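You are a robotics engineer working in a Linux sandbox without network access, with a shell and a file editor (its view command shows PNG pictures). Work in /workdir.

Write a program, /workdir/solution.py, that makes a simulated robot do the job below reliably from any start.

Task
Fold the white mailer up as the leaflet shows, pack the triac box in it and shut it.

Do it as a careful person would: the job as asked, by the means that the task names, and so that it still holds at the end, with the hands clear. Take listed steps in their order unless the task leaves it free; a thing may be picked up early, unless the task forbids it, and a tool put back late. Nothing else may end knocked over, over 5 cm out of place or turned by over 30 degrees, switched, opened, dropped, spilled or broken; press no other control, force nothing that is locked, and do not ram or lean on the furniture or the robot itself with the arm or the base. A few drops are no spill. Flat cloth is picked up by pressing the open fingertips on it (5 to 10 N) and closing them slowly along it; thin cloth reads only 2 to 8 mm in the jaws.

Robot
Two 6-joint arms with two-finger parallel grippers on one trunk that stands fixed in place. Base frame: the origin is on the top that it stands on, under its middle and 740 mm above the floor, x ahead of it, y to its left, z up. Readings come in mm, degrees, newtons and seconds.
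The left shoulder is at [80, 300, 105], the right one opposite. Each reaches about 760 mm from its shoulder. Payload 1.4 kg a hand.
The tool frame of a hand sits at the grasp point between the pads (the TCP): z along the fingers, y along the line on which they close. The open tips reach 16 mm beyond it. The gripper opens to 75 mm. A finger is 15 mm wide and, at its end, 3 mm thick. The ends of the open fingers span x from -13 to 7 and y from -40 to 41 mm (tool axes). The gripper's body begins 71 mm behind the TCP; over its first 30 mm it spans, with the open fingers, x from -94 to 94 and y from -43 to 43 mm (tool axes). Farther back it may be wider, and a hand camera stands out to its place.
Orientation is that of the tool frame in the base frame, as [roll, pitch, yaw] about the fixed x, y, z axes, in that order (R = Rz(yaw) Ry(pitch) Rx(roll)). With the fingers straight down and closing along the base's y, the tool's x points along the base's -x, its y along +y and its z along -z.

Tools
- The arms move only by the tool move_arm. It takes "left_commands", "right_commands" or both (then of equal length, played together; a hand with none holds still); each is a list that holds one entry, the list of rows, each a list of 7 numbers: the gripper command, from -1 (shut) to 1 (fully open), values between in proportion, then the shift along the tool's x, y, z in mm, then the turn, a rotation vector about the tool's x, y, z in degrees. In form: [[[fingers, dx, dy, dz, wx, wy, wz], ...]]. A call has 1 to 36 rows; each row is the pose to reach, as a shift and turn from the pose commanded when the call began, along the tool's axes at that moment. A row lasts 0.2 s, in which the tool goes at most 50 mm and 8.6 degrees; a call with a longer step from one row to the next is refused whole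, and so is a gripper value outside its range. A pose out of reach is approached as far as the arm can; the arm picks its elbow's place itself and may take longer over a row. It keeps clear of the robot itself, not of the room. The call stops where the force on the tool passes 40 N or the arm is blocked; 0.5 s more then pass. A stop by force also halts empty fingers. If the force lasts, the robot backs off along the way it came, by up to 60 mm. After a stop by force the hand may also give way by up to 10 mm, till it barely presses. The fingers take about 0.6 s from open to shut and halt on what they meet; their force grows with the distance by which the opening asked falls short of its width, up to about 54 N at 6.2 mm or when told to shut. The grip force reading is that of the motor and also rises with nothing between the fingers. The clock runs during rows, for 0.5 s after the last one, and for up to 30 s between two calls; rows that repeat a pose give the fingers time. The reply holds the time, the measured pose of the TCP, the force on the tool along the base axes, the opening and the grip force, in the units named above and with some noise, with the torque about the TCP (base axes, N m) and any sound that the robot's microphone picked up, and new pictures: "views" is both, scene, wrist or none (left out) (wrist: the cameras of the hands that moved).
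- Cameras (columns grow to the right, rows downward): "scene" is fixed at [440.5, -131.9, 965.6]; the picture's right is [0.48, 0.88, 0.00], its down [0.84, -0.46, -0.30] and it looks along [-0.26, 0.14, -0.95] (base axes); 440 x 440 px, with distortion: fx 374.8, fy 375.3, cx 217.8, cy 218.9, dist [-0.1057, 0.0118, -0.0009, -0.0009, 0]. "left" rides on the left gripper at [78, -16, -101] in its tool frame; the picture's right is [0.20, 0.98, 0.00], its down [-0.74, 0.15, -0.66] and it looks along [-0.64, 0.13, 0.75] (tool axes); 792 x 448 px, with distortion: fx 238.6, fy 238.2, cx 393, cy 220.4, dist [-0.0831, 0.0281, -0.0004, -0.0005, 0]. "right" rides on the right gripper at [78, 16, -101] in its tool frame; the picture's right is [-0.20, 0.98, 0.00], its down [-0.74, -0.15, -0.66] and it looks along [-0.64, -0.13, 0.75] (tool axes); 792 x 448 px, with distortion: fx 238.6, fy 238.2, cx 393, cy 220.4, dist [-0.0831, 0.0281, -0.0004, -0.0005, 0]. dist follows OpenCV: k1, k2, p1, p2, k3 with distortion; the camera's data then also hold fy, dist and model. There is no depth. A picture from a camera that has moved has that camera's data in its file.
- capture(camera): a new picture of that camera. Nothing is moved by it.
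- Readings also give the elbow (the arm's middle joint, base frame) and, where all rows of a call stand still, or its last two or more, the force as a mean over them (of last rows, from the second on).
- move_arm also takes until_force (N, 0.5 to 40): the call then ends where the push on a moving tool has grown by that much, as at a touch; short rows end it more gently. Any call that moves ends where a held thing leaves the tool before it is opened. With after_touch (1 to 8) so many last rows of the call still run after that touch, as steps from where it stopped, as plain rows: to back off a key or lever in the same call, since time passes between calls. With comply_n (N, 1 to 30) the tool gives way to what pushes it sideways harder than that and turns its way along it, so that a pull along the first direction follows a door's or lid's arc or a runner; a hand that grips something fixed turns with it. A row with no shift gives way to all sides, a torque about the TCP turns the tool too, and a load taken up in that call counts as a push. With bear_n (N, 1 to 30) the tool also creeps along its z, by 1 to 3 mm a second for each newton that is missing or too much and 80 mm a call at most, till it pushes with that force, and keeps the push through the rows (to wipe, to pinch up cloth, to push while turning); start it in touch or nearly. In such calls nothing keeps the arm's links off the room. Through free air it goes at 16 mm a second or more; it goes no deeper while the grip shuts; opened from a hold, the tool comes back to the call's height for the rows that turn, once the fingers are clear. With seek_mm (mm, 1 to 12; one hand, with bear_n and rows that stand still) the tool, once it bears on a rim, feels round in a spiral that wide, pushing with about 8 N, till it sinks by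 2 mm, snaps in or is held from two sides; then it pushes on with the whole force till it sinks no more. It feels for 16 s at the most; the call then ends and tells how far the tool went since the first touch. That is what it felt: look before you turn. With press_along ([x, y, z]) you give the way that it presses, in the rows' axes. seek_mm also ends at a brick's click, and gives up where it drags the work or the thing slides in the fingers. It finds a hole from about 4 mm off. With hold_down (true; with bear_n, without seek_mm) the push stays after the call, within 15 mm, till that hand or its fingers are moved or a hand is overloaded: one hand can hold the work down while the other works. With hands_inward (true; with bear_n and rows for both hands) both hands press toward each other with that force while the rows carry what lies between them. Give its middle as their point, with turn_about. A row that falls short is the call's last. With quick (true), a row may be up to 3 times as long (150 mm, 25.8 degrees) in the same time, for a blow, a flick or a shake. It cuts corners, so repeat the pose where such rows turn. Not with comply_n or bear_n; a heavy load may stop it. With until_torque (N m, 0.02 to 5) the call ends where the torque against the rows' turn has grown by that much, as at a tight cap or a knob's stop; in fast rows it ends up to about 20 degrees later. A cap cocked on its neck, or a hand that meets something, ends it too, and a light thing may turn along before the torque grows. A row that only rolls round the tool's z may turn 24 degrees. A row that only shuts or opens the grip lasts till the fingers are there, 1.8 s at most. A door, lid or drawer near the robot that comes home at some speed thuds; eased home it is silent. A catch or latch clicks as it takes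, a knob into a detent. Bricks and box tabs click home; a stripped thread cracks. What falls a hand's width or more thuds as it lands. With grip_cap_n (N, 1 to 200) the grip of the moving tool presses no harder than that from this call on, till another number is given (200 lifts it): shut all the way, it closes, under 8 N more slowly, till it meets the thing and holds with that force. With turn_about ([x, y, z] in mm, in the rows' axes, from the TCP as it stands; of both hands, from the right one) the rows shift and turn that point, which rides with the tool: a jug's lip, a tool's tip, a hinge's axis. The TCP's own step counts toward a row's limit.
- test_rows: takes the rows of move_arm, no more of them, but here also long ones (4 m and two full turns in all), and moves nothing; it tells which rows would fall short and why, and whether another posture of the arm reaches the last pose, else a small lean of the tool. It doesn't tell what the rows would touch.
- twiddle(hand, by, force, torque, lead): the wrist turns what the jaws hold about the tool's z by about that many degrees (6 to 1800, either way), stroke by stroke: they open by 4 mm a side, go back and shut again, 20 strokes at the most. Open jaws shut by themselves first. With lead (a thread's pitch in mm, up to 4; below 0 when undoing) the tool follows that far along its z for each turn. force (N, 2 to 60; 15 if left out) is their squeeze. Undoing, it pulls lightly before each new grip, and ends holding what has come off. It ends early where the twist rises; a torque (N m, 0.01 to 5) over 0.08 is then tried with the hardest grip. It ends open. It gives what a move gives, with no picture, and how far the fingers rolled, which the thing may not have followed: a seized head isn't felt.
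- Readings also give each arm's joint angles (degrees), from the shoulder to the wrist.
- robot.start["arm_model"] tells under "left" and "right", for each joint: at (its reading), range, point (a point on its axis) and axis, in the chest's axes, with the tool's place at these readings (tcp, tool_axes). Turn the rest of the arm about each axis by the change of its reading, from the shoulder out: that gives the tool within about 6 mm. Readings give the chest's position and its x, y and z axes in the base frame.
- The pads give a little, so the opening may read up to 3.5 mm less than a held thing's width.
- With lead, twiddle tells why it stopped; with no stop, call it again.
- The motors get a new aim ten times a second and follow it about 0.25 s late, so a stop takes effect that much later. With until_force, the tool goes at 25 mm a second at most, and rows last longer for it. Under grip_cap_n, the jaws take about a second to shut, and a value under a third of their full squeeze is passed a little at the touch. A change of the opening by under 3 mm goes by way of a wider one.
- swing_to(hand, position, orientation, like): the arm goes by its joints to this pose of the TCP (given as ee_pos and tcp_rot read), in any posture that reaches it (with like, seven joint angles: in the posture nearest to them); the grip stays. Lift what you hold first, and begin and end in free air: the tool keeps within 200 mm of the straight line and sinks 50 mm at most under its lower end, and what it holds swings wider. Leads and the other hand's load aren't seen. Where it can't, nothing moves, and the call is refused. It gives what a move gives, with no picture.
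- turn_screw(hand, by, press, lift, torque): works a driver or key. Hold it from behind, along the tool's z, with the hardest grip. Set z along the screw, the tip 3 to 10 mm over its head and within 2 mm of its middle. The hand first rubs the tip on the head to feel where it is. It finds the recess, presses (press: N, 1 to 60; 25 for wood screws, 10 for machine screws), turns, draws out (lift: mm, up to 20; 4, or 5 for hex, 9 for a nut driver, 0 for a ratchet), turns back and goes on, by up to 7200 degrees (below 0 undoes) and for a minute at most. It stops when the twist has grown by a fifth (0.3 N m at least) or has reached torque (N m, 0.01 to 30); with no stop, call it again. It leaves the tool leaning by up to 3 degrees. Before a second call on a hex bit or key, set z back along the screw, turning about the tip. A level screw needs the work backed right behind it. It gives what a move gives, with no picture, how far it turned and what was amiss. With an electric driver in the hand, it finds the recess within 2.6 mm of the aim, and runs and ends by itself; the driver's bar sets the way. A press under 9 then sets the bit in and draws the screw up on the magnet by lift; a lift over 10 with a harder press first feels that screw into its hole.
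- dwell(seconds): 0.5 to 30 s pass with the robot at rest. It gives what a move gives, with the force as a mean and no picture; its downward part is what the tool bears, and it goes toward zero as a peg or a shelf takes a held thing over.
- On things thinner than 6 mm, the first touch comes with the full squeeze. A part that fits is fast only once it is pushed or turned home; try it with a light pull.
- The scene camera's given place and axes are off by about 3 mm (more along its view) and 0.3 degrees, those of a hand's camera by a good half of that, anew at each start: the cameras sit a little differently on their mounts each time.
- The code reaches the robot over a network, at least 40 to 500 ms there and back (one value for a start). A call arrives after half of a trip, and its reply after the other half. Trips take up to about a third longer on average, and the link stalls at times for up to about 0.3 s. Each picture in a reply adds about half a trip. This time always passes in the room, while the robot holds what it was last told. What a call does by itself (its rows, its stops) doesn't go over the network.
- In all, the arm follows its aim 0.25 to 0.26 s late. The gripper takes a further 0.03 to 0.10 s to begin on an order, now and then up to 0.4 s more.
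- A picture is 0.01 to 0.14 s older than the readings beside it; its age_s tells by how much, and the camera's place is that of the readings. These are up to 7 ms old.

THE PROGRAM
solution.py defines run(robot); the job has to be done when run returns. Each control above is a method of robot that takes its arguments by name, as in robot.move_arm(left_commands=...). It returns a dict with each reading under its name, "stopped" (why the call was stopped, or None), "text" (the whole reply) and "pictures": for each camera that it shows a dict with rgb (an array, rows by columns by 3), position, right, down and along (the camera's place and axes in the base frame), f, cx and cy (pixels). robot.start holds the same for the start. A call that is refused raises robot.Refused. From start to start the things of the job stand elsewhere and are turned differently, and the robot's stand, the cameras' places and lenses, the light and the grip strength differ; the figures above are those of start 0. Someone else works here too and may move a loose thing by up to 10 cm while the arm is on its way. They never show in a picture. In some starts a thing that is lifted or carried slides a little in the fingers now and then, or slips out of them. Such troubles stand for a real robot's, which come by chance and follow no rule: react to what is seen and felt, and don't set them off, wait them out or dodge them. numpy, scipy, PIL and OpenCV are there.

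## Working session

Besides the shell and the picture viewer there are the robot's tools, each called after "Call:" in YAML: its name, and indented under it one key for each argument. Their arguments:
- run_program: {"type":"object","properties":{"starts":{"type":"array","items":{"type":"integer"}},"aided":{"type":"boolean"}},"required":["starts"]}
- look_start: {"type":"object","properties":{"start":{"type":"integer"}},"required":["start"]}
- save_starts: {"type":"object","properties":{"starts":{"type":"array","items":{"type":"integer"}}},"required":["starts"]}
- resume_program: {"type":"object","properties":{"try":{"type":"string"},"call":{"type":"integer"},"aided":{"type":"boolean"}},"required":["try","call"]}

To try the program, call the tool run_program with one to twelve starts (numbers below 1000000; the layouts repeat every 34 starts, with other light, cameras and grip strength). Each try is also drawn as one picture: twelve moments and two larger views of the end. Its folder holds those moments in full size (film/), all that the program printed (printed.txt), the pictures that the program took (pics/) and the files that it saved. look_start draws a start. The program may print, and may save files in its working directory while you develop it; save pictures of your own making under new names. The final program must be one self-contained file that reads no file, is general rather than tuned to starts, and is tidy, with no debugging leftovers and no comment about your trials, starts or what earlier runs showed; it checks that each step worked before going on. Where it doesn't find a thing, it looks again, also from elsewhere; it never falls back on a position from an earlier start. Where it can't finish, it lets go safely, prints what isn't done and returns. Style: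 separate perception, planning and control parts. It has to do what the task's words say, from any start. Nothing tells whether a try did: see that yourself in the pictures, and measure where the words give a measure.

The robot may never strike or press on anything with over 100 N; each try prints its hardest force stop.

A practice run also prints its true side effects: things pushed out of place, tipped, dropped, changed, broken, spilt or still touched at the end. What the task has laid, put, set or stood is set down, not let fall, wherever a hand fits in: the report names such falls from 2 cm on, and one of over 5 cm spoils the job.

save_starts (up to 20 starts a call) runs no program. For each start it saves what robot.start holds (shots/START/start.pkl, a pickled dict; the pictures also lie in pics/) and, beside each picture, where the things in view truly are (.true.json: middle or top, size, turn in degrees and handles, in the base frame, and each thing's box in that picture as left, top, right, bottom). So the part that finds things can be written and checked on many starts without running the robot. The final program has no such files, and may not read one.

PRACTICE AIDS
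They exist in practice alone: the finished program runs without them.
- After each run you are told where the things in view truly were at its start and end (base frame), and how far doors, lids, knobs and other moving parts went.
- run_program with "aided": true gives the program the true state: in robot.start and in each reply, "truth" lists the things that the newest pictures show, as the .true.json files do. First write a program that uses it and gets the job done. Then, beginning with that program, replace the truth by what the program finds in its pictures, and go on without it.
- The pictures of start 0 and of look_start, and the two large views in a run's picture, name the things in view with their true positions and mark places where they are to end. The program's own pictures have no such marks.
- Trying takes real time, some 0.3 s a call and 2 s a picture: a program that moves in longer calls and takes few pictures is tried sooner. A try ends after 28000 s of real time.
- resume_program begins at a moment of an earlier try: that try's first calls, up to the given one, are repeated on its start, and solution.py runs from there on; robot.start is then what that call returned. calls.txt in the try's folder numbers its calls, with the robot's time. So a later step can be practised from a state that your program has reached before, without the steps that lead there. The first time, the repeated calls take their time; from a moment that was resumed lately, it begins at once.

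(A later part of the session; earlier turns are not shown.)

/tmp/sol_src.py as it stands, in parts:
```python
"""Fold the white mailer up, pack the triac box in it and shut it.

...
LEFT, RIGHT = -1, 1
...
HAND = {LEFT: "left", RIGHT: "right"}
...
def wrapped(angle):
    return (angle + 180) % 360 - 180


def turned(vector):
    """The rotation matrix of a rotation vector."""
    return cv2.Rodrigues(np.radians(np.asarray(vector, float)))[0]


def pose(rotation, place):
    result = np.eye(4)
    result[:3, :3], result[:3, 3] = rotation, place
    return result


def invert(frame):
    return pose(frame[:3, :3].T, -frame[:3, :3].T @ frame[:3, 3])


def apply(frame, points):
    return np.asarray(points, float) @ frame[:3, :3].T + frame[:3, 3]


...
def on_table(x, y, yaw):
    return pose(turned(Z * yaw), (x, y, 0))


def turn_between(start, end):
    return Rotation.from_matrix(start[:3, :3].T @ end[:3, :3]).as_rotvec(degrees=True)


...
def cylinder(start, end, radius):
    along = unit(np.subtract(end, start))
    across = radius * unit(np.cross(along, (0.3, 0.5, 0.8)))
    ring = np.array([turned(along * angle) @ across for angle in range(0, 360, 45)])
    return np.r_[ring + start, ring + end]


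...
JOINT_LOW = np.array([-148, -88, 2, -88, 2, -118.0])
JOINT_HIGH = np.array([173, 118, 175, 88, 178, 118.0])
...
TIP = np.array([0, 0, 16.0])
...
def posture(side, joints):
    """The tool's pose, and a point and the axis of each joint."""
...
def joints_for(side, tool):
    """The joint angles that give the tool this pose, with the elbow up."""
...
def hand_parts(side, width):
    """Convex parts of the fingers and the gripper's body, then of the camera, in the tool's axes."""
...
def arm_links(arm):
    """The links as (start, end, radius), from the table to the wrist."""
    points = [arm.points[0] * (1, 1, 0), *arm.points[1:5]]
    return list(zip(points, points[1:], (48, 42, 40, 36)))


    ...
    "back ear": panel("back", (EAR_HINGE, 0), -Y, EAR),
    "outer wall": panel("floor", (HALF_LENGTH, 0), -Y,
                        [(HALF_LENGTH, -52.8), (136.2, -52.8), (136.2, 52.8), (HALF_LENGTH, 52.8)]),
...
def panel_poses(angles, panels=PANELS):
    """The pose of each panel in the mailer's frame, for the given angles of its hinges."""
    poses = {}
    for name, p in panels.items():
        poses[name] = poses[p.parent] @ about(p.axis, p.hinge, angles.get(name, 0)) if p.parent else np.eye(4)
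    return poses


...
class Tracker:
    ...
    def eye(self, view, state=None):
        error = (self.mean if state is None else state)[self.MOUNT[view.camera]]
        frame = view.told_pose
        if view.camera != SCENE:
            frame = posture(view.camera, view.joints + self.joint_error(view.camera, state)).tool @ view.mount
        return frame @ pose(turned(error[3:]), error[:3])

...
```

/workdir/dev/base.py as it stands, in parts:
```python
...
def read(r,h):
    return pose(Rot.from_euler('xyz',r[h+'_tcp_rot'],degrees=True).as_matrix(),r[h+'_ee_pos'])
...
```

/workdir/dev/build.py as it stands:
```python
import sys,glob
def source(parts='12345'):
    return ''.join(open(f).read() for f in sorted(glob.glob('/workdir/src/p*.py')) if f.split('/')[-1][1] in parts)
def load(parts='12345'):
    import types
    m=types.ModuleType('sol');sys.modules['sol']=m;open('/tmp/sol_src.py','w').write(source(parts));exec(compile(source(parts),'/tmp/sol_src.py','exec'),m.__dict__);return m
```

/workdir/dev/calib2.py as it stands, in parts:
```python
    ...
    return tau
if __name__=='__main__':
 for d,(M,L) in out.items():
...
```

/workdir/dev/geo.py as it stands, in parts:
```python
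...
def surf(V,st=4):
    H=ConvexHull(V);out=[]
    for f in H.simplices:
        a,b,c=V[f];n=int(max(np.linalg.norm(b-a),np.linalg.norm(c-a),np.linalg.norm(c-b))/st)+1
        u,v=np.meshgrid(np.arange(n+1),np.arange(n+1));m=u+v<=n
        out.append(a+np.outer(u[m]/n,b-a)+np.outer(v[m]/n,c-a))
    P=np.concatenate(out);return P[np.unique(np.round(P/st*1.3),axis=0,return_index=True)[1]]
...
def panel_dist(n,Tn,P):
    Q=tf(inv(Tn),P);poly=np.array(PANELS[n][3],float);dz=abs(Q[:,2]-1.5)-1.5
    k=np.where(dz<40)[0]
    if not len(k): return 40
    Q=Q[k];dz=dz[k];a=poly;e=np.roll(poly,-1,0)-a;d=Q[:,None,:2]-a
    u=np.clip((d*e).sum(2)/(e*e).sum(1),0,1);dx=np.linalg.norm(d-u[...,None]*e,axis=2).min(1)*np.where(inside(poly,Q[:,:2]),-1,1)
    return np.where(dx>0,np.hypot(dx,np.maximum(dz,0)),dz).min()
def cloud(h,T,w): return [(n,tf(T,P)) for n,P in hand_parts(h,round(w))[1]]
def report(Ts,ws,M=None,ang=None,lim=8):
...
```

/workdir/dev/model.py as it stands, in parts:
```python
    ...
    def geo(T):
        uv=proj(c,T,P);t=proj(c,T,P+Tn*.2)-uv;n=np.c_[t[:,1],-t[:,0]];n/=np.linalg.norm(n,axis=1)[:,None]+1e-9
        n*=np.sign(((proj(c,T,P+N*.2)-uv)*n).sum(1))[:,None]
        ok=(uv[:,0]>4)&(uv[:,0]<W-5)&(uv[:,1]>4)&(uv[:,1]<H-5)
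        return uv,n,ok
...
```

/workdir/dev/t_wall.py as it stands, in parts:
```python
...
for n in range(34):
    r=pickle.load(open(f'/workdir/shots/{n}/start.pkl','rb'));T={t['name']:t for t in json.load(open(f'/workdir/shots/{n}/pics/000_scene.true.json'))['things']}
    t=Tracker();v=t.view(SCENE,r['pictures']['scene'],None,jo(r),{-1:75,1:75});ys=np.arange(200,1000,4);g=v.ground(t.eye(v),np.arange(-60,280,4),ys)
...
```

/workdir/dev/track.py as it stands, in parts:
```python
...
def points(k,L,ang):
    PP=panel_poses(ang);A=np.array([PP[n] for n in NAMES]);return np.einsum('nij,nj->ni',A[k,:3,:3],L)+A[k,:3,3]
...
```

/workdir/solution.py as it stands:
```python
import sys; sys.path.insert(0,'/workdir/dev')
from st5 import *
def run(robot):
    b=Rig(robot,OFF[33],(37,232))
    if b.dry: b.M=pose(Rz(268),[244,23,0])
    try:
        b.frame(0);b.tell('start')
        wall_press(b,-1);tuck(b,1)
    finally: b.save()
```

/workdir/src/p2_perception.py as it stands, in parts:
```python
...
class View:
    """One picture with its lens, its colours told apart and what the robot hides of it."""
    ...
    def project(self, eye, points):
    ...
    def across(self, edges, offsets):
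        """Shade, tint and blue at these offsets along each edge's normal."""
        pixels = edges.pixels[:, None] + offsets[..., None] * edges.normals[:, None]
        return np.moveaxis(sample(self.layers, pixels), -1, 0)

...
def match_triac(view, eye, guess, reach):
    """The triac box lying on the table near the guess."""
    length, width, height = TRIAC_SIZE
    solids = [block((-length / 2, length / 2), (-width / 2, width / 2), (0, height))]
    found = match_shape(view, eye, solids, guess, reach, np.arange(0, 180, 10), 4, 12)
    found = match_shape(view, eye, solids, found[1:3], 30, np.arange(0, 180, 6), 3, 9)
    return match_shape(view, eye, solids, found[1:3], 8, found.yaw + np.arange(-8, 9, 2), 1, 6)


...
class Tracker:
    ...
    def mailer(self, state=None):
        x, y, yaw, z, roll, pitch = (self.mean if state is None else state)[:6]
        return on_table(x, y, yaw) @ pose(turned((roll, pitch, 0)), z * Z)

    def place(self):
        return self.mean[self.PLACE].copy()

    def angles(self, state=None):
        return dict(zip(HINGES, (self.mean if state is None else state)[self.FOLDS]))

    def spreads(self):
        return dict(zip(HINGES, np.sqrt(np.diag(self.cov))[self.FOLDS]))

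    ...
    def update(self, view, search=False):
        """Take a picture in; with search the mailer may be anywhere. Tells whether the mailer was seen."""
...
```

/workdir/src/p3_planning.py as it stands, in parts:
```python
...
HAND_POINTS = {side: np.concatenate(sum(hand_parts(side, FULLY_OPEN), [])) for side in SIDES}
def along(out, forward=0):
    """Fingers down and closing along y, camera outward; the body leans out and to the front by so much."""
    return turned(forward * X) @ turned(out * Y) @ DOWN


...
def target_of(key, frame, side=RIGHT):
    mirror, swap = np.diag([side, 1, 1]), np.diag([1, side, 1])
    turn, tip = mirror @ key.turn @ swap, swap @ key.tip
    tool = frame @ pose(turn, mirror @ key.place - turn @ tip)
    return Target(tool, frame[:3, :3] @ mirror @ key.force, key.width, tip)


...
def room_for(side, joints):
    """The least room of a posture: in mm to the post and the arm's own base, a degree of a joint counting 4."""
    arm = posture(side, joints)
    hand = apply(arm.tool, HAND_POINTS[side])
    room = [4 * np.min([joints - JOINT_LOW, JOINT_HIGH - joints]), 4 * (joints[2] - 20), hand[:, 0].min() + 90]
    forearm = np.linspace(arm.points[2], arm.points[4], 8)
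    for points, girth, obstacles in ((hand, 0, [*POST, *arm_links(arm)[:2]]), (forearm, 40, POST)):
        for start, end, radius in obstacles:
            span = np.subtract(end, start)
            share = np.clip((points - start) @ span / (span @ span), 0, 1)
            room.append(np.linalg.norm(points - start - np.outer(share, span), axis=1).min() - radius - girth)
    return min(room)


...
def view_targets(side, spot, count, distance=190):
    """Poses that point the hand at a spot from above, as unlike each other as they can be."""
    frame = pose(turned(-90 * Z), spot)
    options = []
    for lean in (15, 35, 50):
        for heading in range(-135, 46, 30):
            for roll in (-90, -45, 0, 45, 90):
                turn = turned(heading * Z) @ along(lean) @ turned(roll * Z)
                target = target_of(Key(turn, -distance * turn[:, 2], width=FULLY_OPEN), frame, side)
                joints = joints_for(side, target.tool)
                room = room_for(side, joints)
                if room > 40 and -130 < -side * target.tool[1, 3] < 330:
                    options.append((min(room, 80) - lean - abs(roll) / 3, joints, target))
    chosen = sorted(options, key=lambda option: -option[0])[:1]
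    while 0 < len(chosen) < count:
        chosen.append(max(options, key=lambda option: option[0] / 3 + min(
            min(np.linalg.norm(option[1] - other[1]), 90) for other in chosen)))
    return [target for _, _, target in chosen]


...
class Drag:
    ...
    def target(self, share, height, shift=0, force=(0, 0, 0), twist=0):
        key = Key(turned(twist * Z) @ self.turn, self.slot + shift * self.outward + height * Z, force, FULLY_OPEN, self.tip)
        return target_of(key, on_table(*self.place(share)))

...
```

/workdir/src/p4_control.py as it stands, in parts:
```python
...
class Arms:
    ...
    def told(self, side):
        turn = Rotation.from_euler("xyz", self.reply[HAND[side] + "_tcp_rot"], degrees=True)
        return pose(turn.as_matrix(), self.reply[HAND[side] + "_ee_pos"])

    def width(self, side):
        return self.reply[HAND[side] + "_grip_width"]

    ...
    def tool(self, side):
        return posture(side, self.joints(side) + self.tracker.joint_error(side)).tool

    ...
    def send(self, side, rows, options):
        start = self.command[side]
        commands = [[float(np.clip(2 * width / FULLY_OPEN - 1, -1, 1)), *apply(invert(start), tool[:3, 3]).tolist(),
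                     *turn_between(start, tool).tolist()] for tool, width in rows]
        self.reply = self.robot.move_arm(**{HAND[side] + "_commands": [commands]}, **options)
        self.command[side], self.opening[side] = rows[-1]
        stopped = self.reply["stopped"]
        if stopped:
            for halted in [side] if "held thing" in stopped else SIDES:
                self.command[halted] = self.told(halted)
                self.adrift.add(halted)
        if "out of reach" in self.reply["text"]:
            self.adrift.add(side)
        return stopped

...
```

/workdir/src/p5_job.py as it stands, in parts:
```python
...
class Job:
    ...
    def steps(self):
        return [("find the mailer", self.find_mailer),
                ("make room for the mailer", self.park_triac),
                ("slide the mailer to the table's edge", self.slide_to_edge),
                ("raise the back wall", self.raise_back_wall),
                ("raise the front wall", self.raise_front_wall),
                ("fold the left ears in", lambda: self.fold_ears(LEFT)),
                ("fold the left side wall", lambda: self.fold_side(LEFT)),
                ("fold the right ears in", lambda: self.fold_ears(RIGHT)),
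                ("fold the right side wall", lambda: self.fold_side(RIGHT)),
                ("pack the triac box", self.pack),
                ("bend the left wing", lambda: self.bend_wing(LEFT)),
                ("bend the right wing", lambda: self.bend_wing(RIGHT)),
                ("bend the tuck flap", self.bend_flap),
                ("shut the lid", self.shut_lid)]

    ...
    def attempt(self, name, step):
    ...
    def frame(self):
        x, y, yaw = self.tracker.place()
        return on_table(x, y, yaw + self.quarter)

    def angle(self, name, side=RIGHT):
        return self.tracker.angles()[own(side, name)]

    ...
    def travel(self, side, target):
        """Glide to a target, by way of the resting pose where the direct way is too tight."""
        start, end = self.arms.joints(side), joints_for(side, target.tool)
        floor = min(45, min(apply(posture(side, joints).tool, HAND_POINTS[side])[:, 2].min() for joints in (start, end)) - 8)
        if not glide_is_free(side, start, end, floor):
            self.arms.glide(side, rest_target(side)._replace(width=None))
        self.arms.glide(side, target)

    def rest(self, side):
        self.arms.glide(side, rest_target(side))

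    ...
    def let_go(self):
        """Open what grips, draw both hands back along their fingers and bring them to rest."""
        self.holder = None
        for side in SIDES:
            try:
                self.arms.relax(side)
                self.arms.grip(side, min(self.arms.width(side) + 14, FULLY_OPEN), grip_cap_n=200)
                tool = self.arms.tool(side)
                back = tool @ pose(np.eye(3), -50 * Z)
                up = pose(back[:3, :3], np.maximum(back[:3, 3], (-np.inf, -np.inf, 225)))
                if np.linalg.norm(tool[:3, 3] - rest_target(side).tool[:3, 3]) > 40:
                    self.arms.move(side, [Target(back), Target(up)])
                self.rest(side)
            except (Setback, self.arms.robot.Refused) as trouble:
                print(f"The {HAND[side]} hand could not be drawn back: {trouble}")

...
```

```bash
cd /workdir; df -h /workdir | tail -1; cat > dev/harness.py <<'E'
"""Dev only: logs, records and checkpoints round the solution's classes."""
import sys,os,glob,pickle,time,inspect,traceback
import numpy as np
NAME={'floor':'M','front':'F','back':'B','lid':'L','flap':'T'}
for s in ('left','right'):
    for n,k in (('front ear','fe'),('back ear','be'),('outer wall','o'),('wall top','t'),('inner wall','i'),('wing','w')): NAME[s+' '+n]=s[0]+k
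TRUE={'front':'front wall','back':'back wall','flap':'tuck flap','left wing':'left lid wing','right wing':'right lid wing'}
def truth_of(r,old=None):
    T={t['name']:t for t in r.get('truth',[])};out=dict(old or {});out['fresh']=set()
    for n in NAME:
        t=T.get('white mailer '+TRUE.get(n,n))
        if t: out[n]=t['now'];out['fresh'].add(n)
    m=T.get('white mailer')
    if m:
        A=[(0,0)];B=[m['centre'][:2]] if m['size'][2]<5 else [];A=A[:len(B)]
        for k,p in (('front wall',(0,-51.5)),('back wall',(0,51.5)),('left outer wall',(-88.1,0)),('right outer wall',(88.1,0))):
            if 'white mailer '+k in T: A.append(p);B.append(T['white mailer '+k]['pivot'][:2])
        if not A: A=[(0,0)];B=[m['centre'][:2]]
        A=np.array(A,float);B=np.array(B,float);a=A-A.mean(0);b=B-B.mean(0);y0=np.radians(m['yaw'])
        y=np.arctan2((a[:,0]*b[:,1]-a[:,1]*b[:,0]).sum()+1e4*np.sin(y0),(a*b).sum()+1e4*np.cos(y0));c,s=np.cos(y),np.sin(y)
        out['place']=np.r_[B.mean(0)-np.array([[c,-s],[s,c]])@A.mean(0),np.degrees(y)];out['tilt']=m['tilt'];out['fresh'].add('place')
    if 'triac box' in T: out['triac']=T['triac box'];out['fresh'].add('triac')
    return out
def ints(v): return ','.join(str(int(round(x))) for x in v)
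def install(S,robot,resume=None,stop=None,verbose=(),quiet=False):
    out=open('out.txt','w',buffering=1);st=dict(n=0,truth={},ops=[],step='',seen={},depth=0,pics=0)
    def say(*a): print(*a,file=out)
    S.print=say
    class R:
        Refused=robot.Refused;start=robot.start
        def __getattr__(s,k):
            def f(**kw):
                r=getattr(robot,k)(**kw);st['n']+=1;st['truth']=truth_of(r,st['truth'])
                open('replies.txt','a').write('#%d %s %s %s\n'%(st['n'],st['step'],k,r.get('text','')))
                for l in r.get('text','').split('\n'):
                    if 'out of reach' in l or l.startswith('heard') or l.startswith('stopped'): say('  !#%d'%st['n'],l.replace('approached as far as the arm can','')[:150])
                return r
            return f
    job=S.Job(R());first=0;st['truth']=truth_of(robot.start)
    if resume:
        d=pickle.load(open(glob.glob('/workdir/runs/%03d_*%s'%(resume[0],resume[2] if len(resume)>2 else ''))[0]+'/ck%02d.pkl'%resume[1],'rb'));first=resume[1]
        job.tracker.__dict__.update(d['tracker']);job.arms.__dict__.update(d['arms']);job.__dict__.update(d['job']);st['n']=d['n'];st['truth']=truth_of(robot.start,d['truth'])
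    tr=job.tracker;ops=st['ops'];ops.append(('state',pickle.dumps({k:v for k,v in tr.__dict__.items() if k!='fit'})))
    def changes():
        t=st['truth'];s=''
        for n,k in NAME.items():
            if n in t and abs(t[n]-st['seen'].get(n,0))>1.5: s+=' %s%d'%(k,round(t[n]));st['seen'][n]=t[n]
        if 'place' in t and (abs(t['place']-st['seen'].get('place',0)).max()>2.5 or t['tilt']>3): s+=' @%s t%d'%(ints(t['place']),t['tilt']);st['seen']['place']=t['place']
        return s
    def wrap_op(name):
        f=getattr(S.Tracker,name)
        def g(self,*a,**k):
            st['depth']+=1;t0=time.time()
            try: r=f(self,*a,**k)
            finally: st['depth']-=1
            if st['depth']: return r
            if name=='view':
                ops.append((name,(a[0],{k:v for k,v in a[1].items() if k!='rgb'},*a[2:]),st['n'],dict(st['truth']),st['step']))
                import cv2;os.makedirs('views',exist_ok=True);cv2.imwrite('views/%03d.png'%st['n'],a[1]['rgb'][:,:,::-1])
            elif name=='update':
                ops.append((name,k.get('search',False),r));t=st['truth'];fit=getattr(self,'fit',(0,0,0));self.fit=(0,0,0)
                s=' #%d %s%s %s %d/%d/%d'%(st['n'],'SRL'[a[0].camera],'?' if k.get('search') else '','ok' if r else 'NO',fit[0],100*fit[1],100*fit[2])
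                if 'place' in t['fresh']: e=self.place()-t['place'];e[2]=S.wrapped(e[2]);s+=' e'+ints(e)
                elif 'place' not in t:
                    s+=' @'+ints(self.place())
                    for n,v in self.angles().items():
                        if abs(v-st['seen'].get(n,0))>3: s+=' %s%d'%(NAME[n],round(v));st['seen'][n]=v
                s+=''.join(' %s%+d'%(NAME[n],round(v-t[n]))+'?'*int(self.spreads()[n]>10) for n,v in self.angles().items() if n in t['fresh'] and abs(v-t[n])>5)
                if not quiet or not r or st['step'] in verbose: say(s,'|'+changes())
            else: ops.append((name,a,k))
            return r
        setattr(tr,name,g.__get__(tr))
    for n in ('expect_fold','expect_place','loosen','follow_arm','view','update'): wrap_op(n)
    move=job.arms.move
    def logged(side,targets,**k):
        try: move(side,targets,**k)
        finally:
            if st['step'] in verbose:
                t=targets[-1];m=np.array([side,1,1]);Fi=S.invert(job.frame());p=S.apply(Fi@job.arms.tool(side),t.tip);r=job.arms.reply
                who=[f.function for f in inspect.stack()[1:4] if f.function not in ('go','<lambda>')][0]
                say('   %s#%d %s %s e%s F%s w%d'%(who[:9],st['n'],'.RL'[side],ints(p*m),ints((p-S.apply(Fi@t.tool,t.tip))*m),ints(m*(Fi[:3,:3]@r[S.HAND[side]+'_force'])),job.arms.width(side))+changes())
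    job.arms.move=logged
    see=job.see_triac
    def see_logged(cam,guess,reach):
        ops.append(('triac',guess,reach));r=see(cam,guess,reach);t=st['truth'].get('triac')
        say(' #%d triac'%st['n'],'SRL'[cam],r and ints(job.triac),t and ints([*t['centre'],t['yaw']]));return r
    job.see_triac=see_logged
    steps=job.steps();attempt=job.attempt
    def att(name,step):
        i=[n for n,_ in steps].index(name)
        if i<first: return True
        st['step']=i
        pickle.dump(dict(n=st['n'],truth=st['truth'],tracker={k:v for k,v in tr.__dict__.items() if not callable(v) and k!='fit'},arms={k:v for k,v in job.arms.__dict__.items() if k in('command','opening','adrift')},
                         job={k:v for k,v in job.__dict__.items() if k not in('tracker','arms') and not callable(v)}),open('ck%02d.pkl'%i,'wb'))
        pickle.dump(ops,open('ops.pkl','wb'))
        if stop is not None and i>stop: return False
        say('%d %s #%d %s'%(i,name,st['n'],time.strftime('%H:%M')),changes())
        return attempt(name,step)
    job.attempt=att;job.log=say;job.st=st
    return job
def run(S,robot,tries=None,**k):
    job=install(S,robot,**k)
    if tries: job.TRIES=tries
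    try: job.run()
    except Exception: job.log(traceback.format_exc()[-900:])
    finally:
        pickle.dump(job.st['ops'],open('ops.pkl','wb'));t=job.st['truth'];job.log('end #%d'%job.st['n'],time.strftime('%H:%M'),'err',*[ints(10*job.tracker.mean[job.tracker.OFFSET[s]]) for s in (-1,1)])
E
cat > mk <<'E'
#!/usr/bin/env python
"""mk final | mk key=value ...   builds solution.py"""
import sys; sys.path.insert(0,'/workdir/dev'); import build
if sys.argv[1:]==['final']: open('/workdir/solution.py','w').write(build.source())
else:
    open('/workdir/solution.py','w').write(build.source()+'''

def run(robot):
    import sys; sys.path.insert(0,'/workdir/dev'); import harness
    class S:
        def __getattr__(s,k): return globals()[k]
        def __setattr__(s,k,v): globals()[k]=v
    harness.run(S(),robot,%s)
'''%','.join(sys.argv[1:]))
compile(open('/workdir/solution.py').read(),'s','exec')
E
chmod +x mk
cat > o <<'E'
#!/bin/bash
n=$(ls /workdir/runs | sort -V | tail -1 | cut -d_ -f1); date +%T
for d in /workdir/runs/${1:-$n}_*$2; do echo "== $(basename $d)"; cat $d/out.txt | sed 's/Not done: \([^;]*\).*/Not done: \1/'; grep -A12 Traceback $d/printed.txt | tail -5; done
E
cat > dev/dry2.py <<'E'
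import sys,os,json,pickle,inspect,re; sys.path.insert(0,'/workdir/dev')
import build; S=build.load(); from sol import *
import geo,harness,base
EDGE={n:345 for n in range(34)}
EDGE.update({n:295 for n in (4,9,11,12,18,21,25,26,28,30)});EDGE.update({n:390 for n in (3,5,13,22)})
class Dry:
    class Refused(Exception): pass
    def __init__(s,n):
        s.start=pickle.load(open(f'/workdir/shots/{n}/start.pkl','rb'));T={}
        for c in ('scene','left','right'): T.update({t['name']:t for t in json.load(open(f'/workdir/shots/{n}/pics/000_{c}.true.json'))['things']})
        s.truth=T;s.T={h:base.read(s.start,h) for h in HAND.values()};s.w={h:75 for h in s.T};s.n=0;s.rows=0
    def rep(s):
        r=dict(s.start);s.n+=1;r['text']=''
        for h in s.T: r[h+'_ee_pos']=s.T[h][:3,3];r[h+'_tcp_rot']=Rotation.from_matrix(s.T[h][:3,:3]).as_euler('xyz',degrees=True);r[h+'_grip_width']=max(s.w[h],50 if s.cap==20 and s.job.angle('outer wall',1 if h=='right' else -1)%80<11 and s.step in(1,9) else 2)
        return r
    cap=200
    def move_arm(s,**k):
        s.cap=k.get('grip_cap_n',s.cap)
        for h in s.T:
            if h+'_commands' in k:
                rows=np.array(k[h+'_commands'][0]);T0=s.T[h];prev=np.eye(4);s.rows+=len(rows)
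                for i,r in enumerate(rows):
                    D=pose(turned(r[4:]),r[1:4]);assert np.linalg.norm(D[:3,3]-prev[:3,3])<50 and np.linalg.norm(turn_between(prev,D))<8.6;prev=D
                    s.T[h]=T0@D;s.w[h]=(r[0]+1)*37.5
                    if i%2==0 or i==len(rows)-1: s.check(h)
        return s.rep()
    def dwell(s,seconds): return s.rep()
    def check(s,h):
        st=[f.function for f in inspect.stack(0)][2:];who=[f for f in st if f not in ('send','play','move','go','glide','grip','<lambda>')][0];side=1 if h=='right' else -1
        a=s.job.arms;Ts=dict(s.true)
        if 'glide' in st or not s.force: Ts[h]=s.true[h]=s.T[h]
        else: Ts[h]=s.true[h]=s.goal
        tr=s.job.tracker;ang={harness.NAME[n]:v for n,v in tr.angles().items()}
        free='glide' in st or who in FREE
        t=geo.report(Ts,s.w,tr.mailer() if free else None,ang)+' '+' '.join('cmd'+x for x in re.findall(r'HANDS \d+|.-post \d+|.\.lim\[[^]]*\]',geo.report(s.T,s.w)) if s.force)
        arm=posture(side,joints_for(side,Ts[h]));P=np.r_[apply(arm.tool,HAND_POINTS[side]),*[cylinder(*l) for l in arm_links(arm)]]
        if P[:,1].max()>max(412,s.wall): t+=' wall %d'%P[:,1].max()
        if (P[:,0]+.25*P[:,2]).min()<-75: t+=' leaflet %d'%(P[:,0]+.25*P[:,2]).min()
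        if free and s.job.triac is not None and s.step!=9:
            Q=apply(invert(on_table(*s.job.triac)),np.concatenate([P for n,P in geo.cloud(h,Ts[h],s.w[h])]));d=np.linalg.norm(np.maximum(abs(Q)-[50,26,28],0),axis=1).min()
            if d<8 and s.step<9: t+=' triac %d'%d
        for m in re.finditer(r'(?:cmd)?(?:HANDS \d+|.-post \d+|.\.lim\[[^]]*\]|\S+ -?\d+|.\.\w+\[[^]]*\])',t):
            x=m.group(0)
            if '.lim' in x:
                q=joints_for(1 if x.replace('cmd','')[0]=='r' else -1,s.T['right' if x.replace('cmd','')[0]=='r' else 'left']);mm=np.minimum(q-JOINT_LOW,JOINT_HIGH-q)
                if mm.min()>5: continue
                x=x.split('[')[0]+'J%d %d'%(mm.argmin()+1,mm.min())
            k=(s.step,who,re.sub(r'[-+]?\d+(?=[] ]|$)','',x));v=min(int(u) for u in re.findall(r'[-+]?\d+(?=[] ]|$)',x))*(-1 if 'wall' in x else 1)
            if k not in s.found or v<s.found[k][0]: s.found[k]=(v,x)
FREE=('raise_front_wall','raise_back_wall','let_go')
def dry(n,steps=range(14),edge=None):
    rb=Dry(n);job=rb.job=Job(rb);tr=job.tracker;rb.found={};rb.true=dict(rb.T);rb.force=False;m=rb.truth['white mailer'];b=rb.truth.get('triac box')
    rb.wall=b['centre'][1]+170 if b['centre'][1]>300 else 412
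    tr.mean[:3]=[*m['centre'][:2],m['yaw']];S.sag=lambda side,q:0*q
    job.look=lambda *a,**k:True
    def fe():
        for t in view_targets(LEFT,np.array([320,60.,0]),1,230): job.travel(LEFT,t)
        job.rest(LEFT);return edge or EDGE[n]
    job.find_edge=fe
    def see(*a):
        if job.triac is None: job.triac=np.array([*b['centre'][:2],b['yaw']],float)
        return True
    job.see_triac=see;job.tip=lambda side,tip=TIP:apply(invert(job.frame())@rb.goal,np.multiply(tip,(1,side,1)))*(side,1,1)
    mv=job.arms.move
    def move(side,ts,**k):
        for t in ts:
            rb.force=bool(np.any(t.force)) or rb.force and t is ts[0];rb.goal=t.tool;mv(side,[t],**k)
        rb.force=bool(np.any(ts[-1].force))
    job.arms.move=move
    for i,(name,f) in enumerate(job.steps()):
        if i>max(steps): break
        rb.step=i
        if i not in steps: rb.check=lambda h:None
        elif 'check' in rb.__dict__: del rb.check;rb.true=dict(rb.T)
        try: f()
        except Setback as e: rb.found[(i,'SETBACK','')]=(0,str(e));break
    print(n,'calls',rb.n,'rows',rb.rows,'; '.join('%d %s %s'%(k[0],k[1][:10],v[1]) for k,v in rb.found.items()),flush=True)
if __name__=='__main__':
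    for n in eval(sys.argv[1]): dry(n,eval(sys.argv[2]) if len(sys.argv)>2 else range(14))
E
time python dev/dry2.py [33]
```

```text
/dev/vda        252G  2.1G   80G   3% /
33 calls 472 rows 2250 0 travel wall 448; 1 travel wall 439; 1 rest wall 430; 1 park_triac l.cam-shoulder 83; 1 park_triac wall 412; 3 approach l.tip[base-1]; 3 approach l.fing[base+7 F+7]; 3 raise_back l.tip[base-1]; 3 raise_back l.fing[base+7 F+7]; 3 raise_back r.body[L-1 lw-1]; 3 raise_back wall 443; 3 approach wall 424; 4 raise_fron r.body[L+7 T+7]; 4 approach r.tip[base-1]; 4 approach r.body[L+7]; 4 raise_fron r.tip[base-1]; 4 raise_fron r.body[L+7]; 4 raise_fron l.fing[F+4 lfe+7]; 4 push_wall_ HANDS 17; 4 crease_wal HANDS 13; 4 raise_fron r.fing-table -31; 4 raise_fron r.body-table 5; 4 raise_fron r.fing[base-1 B-1 L+4]; 4 raise_fron r.body[base+2 B-1 L-1]; 4 raise_fron r.fing[base-1]; 4 raise_fron r.body[B-1 L-1]; 4 approach r.body[L+7 T+7]; 4 rest r.body[L+7 T+7]; 5 approach wall 424; 5 approach r.tip[F-1]; 5 approach r.fing[F-1]; 5 fold_ear wall 422; 6 approach r.tip[F-1]; 6 approach r.fing[F-1]; 6 roll_side_ cmdl-post 16; 6 roll_side_ wall 427; 6 approach wall 426; 6 approach l.cam-shoulder 85; 7 approach l.tip[F-1]; 7 approach l.fing[F+0]; 8 approach l.tip[F-1]; 8 approach l.fing[F+0]; 8 roll_side_ cmdr-post 17; 8 approach r.cam-shoulder 85; 9 travel wall 412; 9 pick_triac wall 412; 9 pick_triac l.cam-shoulder 90; 9 pack l.cam-shoulder 91; 9 pack wall 412; 10 bend_wing l.fing[T+4]; 10 unsteady r.fing-table -15; 11 approach wall 468; 11 steady wall 467; 11 approach l.body[lw+3]; 11 unsteady l.fing-table -11; 11 unsteady wall 468; 12 approach wall 468; 12 steady wall 467; 12 bend_flap HANDS 13; 12 unsteady l.fing-table -11; 12 unsteady wall 468; 13 approach wall 461; 13 approach l.cam-shoulder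 69; 13 shut_lid l.cam-shoulder 104
real	9m6.331s
user	9m5.633s
sys	0m0.469s
```

```bash
cd /workdir; python - <<'E'
import sys,json,pickle,time; sys.path.insert(0,'/workdir/dev')
import build; S=build.load('12'); from sol import *
ims=[]
for n in (4,18,12,3):
    r=pickle.load(open(f'/workdir/shots/{n}/start.pkl','rb'));v=View(0,r['pictures']['scene']);im=v.picture['rgb'][:,:,::-1].copy()
    im=cv2.resize(im,None,fx=1.5,fy=1.5,interpolation=cv2.INTER_CUBIC)
    for y,c in ((420,(0,0,255)),(470,(0,255,0)),(520,(255,0,0))):
        for z in (-740,):
            for p in v.project(v.told_pose,np.array([[x,y,z] for x in range(300,1200,60)],float)): cv2.circle(im,tuple((p*1.5).astype(int)),1,c,-1)
    ims.append(im[120:620,260:])
cv2.imwrite('v/a.png',np.hstack(ims))
E
```

```text
(no output)
```

View /workdir/v/a.png

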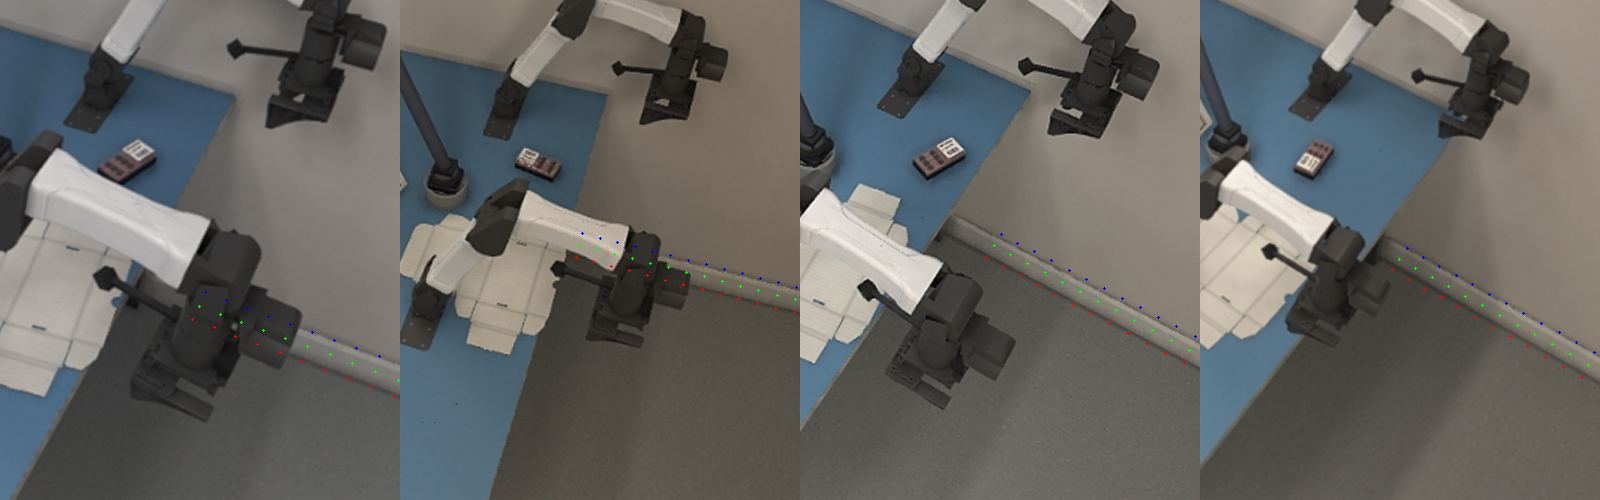

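```bash
cd /workdir; python - <<'E'
p='dev/dry2.py';s=open(p).read()
a=s.index('    def check(s,h):');b=s.index("FREE=(")
s=s[:a]+'''    def check(s,h):
        st=[];f=sys._getframe(2)
        while f: st.append(f.f_code.co_name);f=f.f_back
        who=[f for f in st if f not in ('send','play','move','go','glide','grip','<lambda>','approach','travel','rest')][0];side=1 if h=='right' else -1
        if 'glide' in st: who='~'+who
        T=s.true[h]=s.T[h] if 'glide' in st or not s.force else s.goal
        tr=s.job.tracker;out=[]
        q=joints_for(side,s.T[h]);mm=np.minimum(q-JOINT_LOW,JOINT_HIGH-q)
        if mm.min()<5: out.append(('J%d'%(mm.argmin()+1),mm.min()))
        arm=posture(side,joints_for(side,T));C=apply(T,cloud(side,round(s.w[h]/10)*10));tip=apply(invert(T),C)[:,2]>-8
        y=max(C[:,1].max(),arm.points[2:5,1].max()+40)
        if y>s.wall: out.append(('wall',s.wall-y))
        x=min((C[:,0]+.25*C[:,2]).min(),arm.points[2,0]+60)
        if x<-75: out.append(('leaflet',x+75))
        on=C[(C[:,0]<s.edge+5)&~tip]
        if len(on) and on[:,2].min()<8: out.append(('table',on[:,2].min()))
        for tag,TT,To in (('',T,s.true),('c',s.T[h],s.T))[:1+s.force]:
            cam=apply(TT,[85,16*side,-110.]);d=np.linalg.norm(cam-[70,-300*side,np.clip(cam[2],0,130)])
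            if d<100: out.append((tag+'cam',d))
            CC=apply(TT,cloud(side,round(s.w[h]/10)*10));d=geo.POSTT.query(CC,distance_upper_bound=25)[0].min()
            if d<(12 if tag else 20): out.append((tag+'post',d))
            o=HAND[-side];d=tree(-side,round(s.w[o]/10)*10).query(apply(invert(To[o]),CC),distance_upper_bound=25)[0].min()
            if d<20: out.append((tag+'hands',d))
        if 'glide' in st or who in FREE and not s.force:
            PP=panel_poses(tr.angles());M=tr.mailer();L=apply(invert(M),C);L=L[(abs(L[:,0])<200)&(abs(L[:,1])<250)&(L[:,2]<210)]
            for n in NAMES if len(L) else ():
                d=geo.panel_dist(harness.NAME[n].replace('M','base'),PP[n],L)
                if d<(7 if 'glide' in st else 3): out.append((harness.NAME[n],d))
        if s.job.triac is not None and s.step<9 and who not in('pick_triac','park_triac'):
            d=np.linalg.norm(np.maximum(abs(apply(invert(on_table(*s.job.triac)),C))-[50,26,28],0),axis=1).min()
            if d<8: out.append(('triac',d))
        for k,v in out:
            k=(s.step,who,h[0]+'.'+k)
            if k not in s.found or v<s.found[k][0]: s.found[k]=(v,'%s %d'%(k[2],v)+('@'+harness.ints(s.job.tip(side,TIP,T)) if WHERE else ''))
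from functools import lru_cache
from scipy.spatial import cKDTree
WHERE=os.environ.get('W')
@lru_cache(None)
def cloud(side,w): return np.concatenate([geo.surf(V,6 if n=='tip' else 12) for n,V in geo.hand_parts(HAND[side],w)[0]])
@lru_cache(None)
def tree(side,w): return cKDTree(cloud(side,w))
'''+s[b:]
s=s.replace("lambda side,tip=TIP:apply(invert(job.frame())@rb.goal,","lambda side,tip=TIP,T=None:apply(invert(job.frame())@(rb.goal if T is None else T),")
s=s.replace("else 412\n","else 416;rb.edge=edge or EDGE[n]\n")
s=s.replace("rb.force=bool(np.any(t.force)) or rb.force and t is ts[0];rb.goal=t.tool;mv(side,[t],**k)\n        rb.force=bool(np.any(ts[-1].force))","rb.force=bool(np.any(t.force)) or last[side];last[side]=bool(np.any(t.force));rb.goal=t.tool;mv(side,[t],**k)\n        rb.force=False")
s=s.replace("    mv=job.arms.move\n","    mv=job.arms.move;last={-1:False,1:False}\n")
s=s.replace("FREE=('raise_front_wall','raise_back_wall','let_go')","FREE=('raise_front_wall','let_go')")
open(p,'w').write(s)
p='src/p3_planning.py';s=open(p).read()
s=s.replace("hand[:, 0].min() + 90]","hand[:, 0].min() + 90,\n            415 - abs(arm.points[2, 1])]")
s=s.replace('''in mm to the post and the arm's own base, a degree of a joint counting 4."""''','''in mm to the post, the arm's own base and the room, a joint's degree counting 4."""''')
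s=s.replace("if room > 40 and -130 < -side * target.tool[1, 3] < 330:","outward = -side * apply(target.tool, HAND_POINTS[side])[:, 1]\n                if room > 40 and outward.min() > -200 and outward.max() < 400:")
open(p,'w').write(s)
E
export OMP_NUM_THREADS=1 OPENBLAS_NUM_THREADS=1; time W=1 python dev/dry2.py [33,4]
```

```text
33 calls 469 rows 2161 1 park_triac l.cam 81@-347,26,18; 3 raise_back l.wall -30@220,0,36; 3 ~raise_bac l.wall -8@201,9,50; 4 push_wall_ l.hands 15@26,70,32; 4 crease_wal l.hands 10@19,70,26; 5 ~stand_by l.wall -1@132,1,83; 5 ~fold_ear l.wall -12@156,-77,39; 5 ~fold_ear l.cam 95@156,-77,39; 5 fold_ear l.wall -11@151,-77,31; 5 fold_ear l.cam 97@151,-77,31; 6 roll_side_ l.wall -15@170,-20,100; 6 ~stand_by l.wall -14@172,-23,99; 6 ~stand_by l.cam 85@180,-35,100; 7 ~fold_ear r.cam 95@156,-77,39; 7 fold_ear r.cam 97@151,-77,31; 8 ~stand_by r.cam 85@180,-35,100; 9 pick_triac l.cam 82@305,-20,9; 9 pack l.cam 83@305,-20,18; 10 ~bend_wing l.T 6@152,-20,83; 11 ~steady l.wall -58@110,-40,110; 11 steady l.wall -57@93,-34,102; 11 steady l.ccam 91@25,-8,33; 11 unsteady l.wall -58@110,-40,110; 11 unsteady l.ccam 99@25,-8,38; 12 ~steady l.wall -58@110,-40,110; 12 steady l.wall -57@93,-34,102; 12 steady l.ccam 91@25,-8,33; 12 bend_flap r.hands 15@45,61,142; 12 unsteady l.wall -58@110,-40,110; 12 unsteady l.ccam 99@25,-8,38; 13 ~press_sid l.wall -51@111,-40,107; 13 ~press_sid l.cam 63@112,-40,85
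4 calls 6 rows 98 0 SETBACK the mailer is not to be seen
real	0m17.973s
user	0m17.838s
sys	0m0.120s
```

```bash
cd /workdir; cat > dev/key.py <<'E'
import sys; sys.path.insert(0,'/workdir/dev')
from dry2 import *
def ev(side,place,key,ang={},w=0,quarter=0):
    M=on_table(*place);t=target_of(key,M@on_table(0,0,quarter),side);q=joints_for(side,t.tool);arm=posture(side,q);C=apply(t.tool,cloud(side,w))
    cam=apply(t.tool,[85,16*side,-110.]);PP=panel_poses(ang);L=apply(invert(M),C)
    d=sorted((round(geo.panel_dist(harness.NAME[n].replace('M','base'),PP[n],L)),harness.NAME[n]) for n in NAMES)[:2]
    return 'y%d cam%d J%d post%d %s'%(abs(arm.points[2,1])+40,np.linalg.norm(cam-[70,-300*side,np.clip(cam[2],0,130)]),np.minimum(q-JOINT_LOW,JOINT_HIGH-q).min(),geo.POSTT.query(C)[0].min(),' '.join('%s%d'%(b,a) for a,b in d))
BOX={'front':90,'back':88,'lid':0}
for s in ('left ','right '): BOX.update({s+'front ear':90,s+'back ear':90,s+'outer wall':90,s+'wall top':85,s+'inner wall':95})
WINGS={**BOX,'left wing':100,'right wing':100}
E
python - <<'E'
import sys; sys.path.insert(0,'/workdir/dev')
from key import *
for y in (45,20):
  print('box y',y)
  for R,n in ((along(36,26),'36,26'),(along(30,20),'30,20'),(along(22,22),'22,22'),(turned(20*Z)@along(32,26),'z20 32,26'),(turned(-20*Z)@along(32,14),'z-20 32,14')):
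    print(' ',n,[ev(-1,(237,y,270),Key(R,p),WINGS) for p in ((25,-8,33),(30,-15,70),(60,-20,90))])
  for R,n in ((across(38,5),'38,5'),(across(30,5),'30,5'),(across(38,-5),'38,-5')): print(' press',n,[ev(-1,(237,y,270),Key(R,p),WINGS) for p in ((84.5,-14,51),(95,-14,80))])
for y in (-45,45):
  for R,p in ((along(35,10),(170,-30,110)),(along(35,0),(140,0,110)),(along(40,-10),(150,0,100)),(along(25,0),(130,-10,110)),(along(30,0),(150,10,120))): print('standby',y,p,ev(-1,(237,y,270),Key(R,p),BOX))
print(ev(-1,(237,-45,270),Key(across(10,36),(90,-25,80)),BOX),ev(-1,(237,-45,270),Key(across(15,25),(130,-20,100)),BOX))
for R,p in ((across(45),(220,0,36)),(across(45),(170,30,40)),(across(35),(170,20,50)),(across(35),(150,40,80))): print(p,ev(-1,(245,50,180),Key(R,p),{'back':148},quarter=90))
E
```

```text
box y 45
  36,26 ['y425 cam149 J21 post117 lw6 F14', 'y446 cam141 J27 post129 lw16 F37', 'y469 cam121 J28 post145 lw33 li39']
  30,20 ['y401 cam152 J29 post126 lw2 F20', 'y419 cam144 J35 post138 lw11 F37', 'y442 cam124 J36 post151 lw33 lt39']
  22,22 ['y381 cam153 J35 post121 lw11 F20', 'y399 cam145 J41 post130 lw18 F38', 'y428 cam126 J41 post143 lw33 B40']
  z20 32,26 ['y412 cam187 J24 post117 lw1 lt10', 'y431 cam179 J30 post129 lw6 F38', 'y445 cam163 J32 post149 lw31 lt39']
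  z-20 32,14 ['y391 cam137 J32 post143 lw10 F18', 'y409 cam129 J38 post151 lw19 F35', 'y435 cam104 J38 post167 lw35 B40']
 press 38,5 ['y356 cam126 J32 post190 lt0 lo2', 'y356 cam126 J38 post209 lt30 lo31']
 press 30,5 ['y361 cam141 J36 post181 lt0 lo2', 'y362 cam141 J37 post197 T22 L24']
 press 38,-5 ['y341 cam133 J41 post204 lt-1 li2', 'y343 cam136 J32 post214 L23 lw23']
box y 20
  36,26 ['y404 cam165 J25 post113 lw6 F14', 'y427 cam157 J30 post125 lw16 F37', 'y456 cam134 J31 post137 lw33 li39']
  30,20 ['y381 cam169 J33 post125 lw2 F20', 'y400 cam160 J39 post134 lw11 F37', 'y428 cam138 J39 post145 lw33 lt39']
  22,22 ['y359 cam171 J39 post121 lw11 F20', 'y378 cam163 J45 post129 lw18 F38', 'y409 cam141 J44 post139 lw33 B40']
  z20 32,26 ['y396 cam200 J27 post108 lw1 lt10', 'y417 cam191 J33 post121 lw6 F38', 'y439 cam173 J33 post136 lw31 lt39']
  z-20 32,14 ['y370 cam158 J36 post134 lw10 F18', 'y389 cam150 J42 post142 lw19 F35', 'y418 cam123 J41 post157 lw35 B40']
 press 38,5 ['y361 cam148 J33 post171 lt0 lo2', 'y363 cam147 J38 post189 lt30 lo31']
 press 30,5 ['y362 cam163 J38 post164 lt0 lo2', 'y366 cam162 J41 post178 T22 L24']
 press 38,-5 ['y341 cam153 J41 post193 lt-1 li2', 'y345 cam154 J36 post203 L23 lw23']
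standby -45 (170, -30, 110) y428 cam120 J37 post176 B40 L40
standby -45 (140, 0, 110) y375 cam167 J35 post212 M40 lt40
standby -45 (150, 0, 100) y356 cam166 J31 post220 M40 lt40
standby -45 (130, -10, 110) y363 cam174 J30 post195 T33 M40
standby -45 (150, 10, 120) y365 cam180 J29 post223 M40 lt40
standby 45 (170, -30, 110) y360 cam129 J16 post230 B40 L40
standby 45 (140, 0, 110) y360 cam157 J19 post248 M40 lt40
standby 45 (150, 0, 100) y343 cam164 J12 post263 M40 lt40
standby 45 (130, -10, 110) y376 cam152 J20 post223 T33 M40
standby 45 (150, 10, 120) y358 cam173 J16 post258 M40 lt40
y375 cam261 J44 post42 lt27 li29 y404 cam216 J39 post94 M40 lt40
(220, 0, 36) y364 cam102 J21 post310 F125 lfe149
(170, 30, 40) y350 cam120 J30 post297 T78 F79
(170, 20, 50) y342 cam116 J30 post289 F40 M40
(150, 40, 80) y340 cam149 J26 post296 F40 M40
```

```bash
cd /workdir && ls && wc -l src/*.py dev/harness.py dev/build.py dev/dry2.py dev/key.py && cat mk && cat o
```

```text
dev
mk
o
pics
runs
shots
solution.py
src
start0
v
  253 src/p1_geometry.py
  437 src/p2_perception.py
  292 src/p3_planning.py
  122 src/p4_control.py
  602 src/p5_job.py
  107 dev/harness.py
    6 dev/build.py
   98 dev/dry2.py
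   10 dev/key.py
 1927 total
#!/usr/bin/env python
"""mk final | mk key=value ...   builds solution.py"""
import sys; sys.path.insert(0,'/workdir/dev'); import build
if sys.argv[1:]==['final']: open('/workdir/solution.py','w').write(build.source())
else:
    open('/workdir/solution.py','w').write(build.source()+'''

def run(robot):
    import sys; sys.path.insert(0,'/workdir/dev'); import harness
    class S:
        def __getattr__(s,k): return globals()[k]
        def __setattr__(s,k,v): globals()[k]=v
    harness.run(S(),robot,%s)
'''%','.join(sys.argv[1:]))
compile(open('/workdir/solution.py').read(),'s','exec')
#!/bin/bash
n=$(ls /workdir/runs | sort -V | tail -1 | cut -d_ -f1); date +%T
for d in /workdir/runs/${1:-$n}_*$2; do echo "== $(basename $d)"; cat $d/out.txt | sed 's/Not done: \([^;]*\).*/Not done: \1/'; grep -A12 Traceback $d/printed.txt | tail -5; done
```

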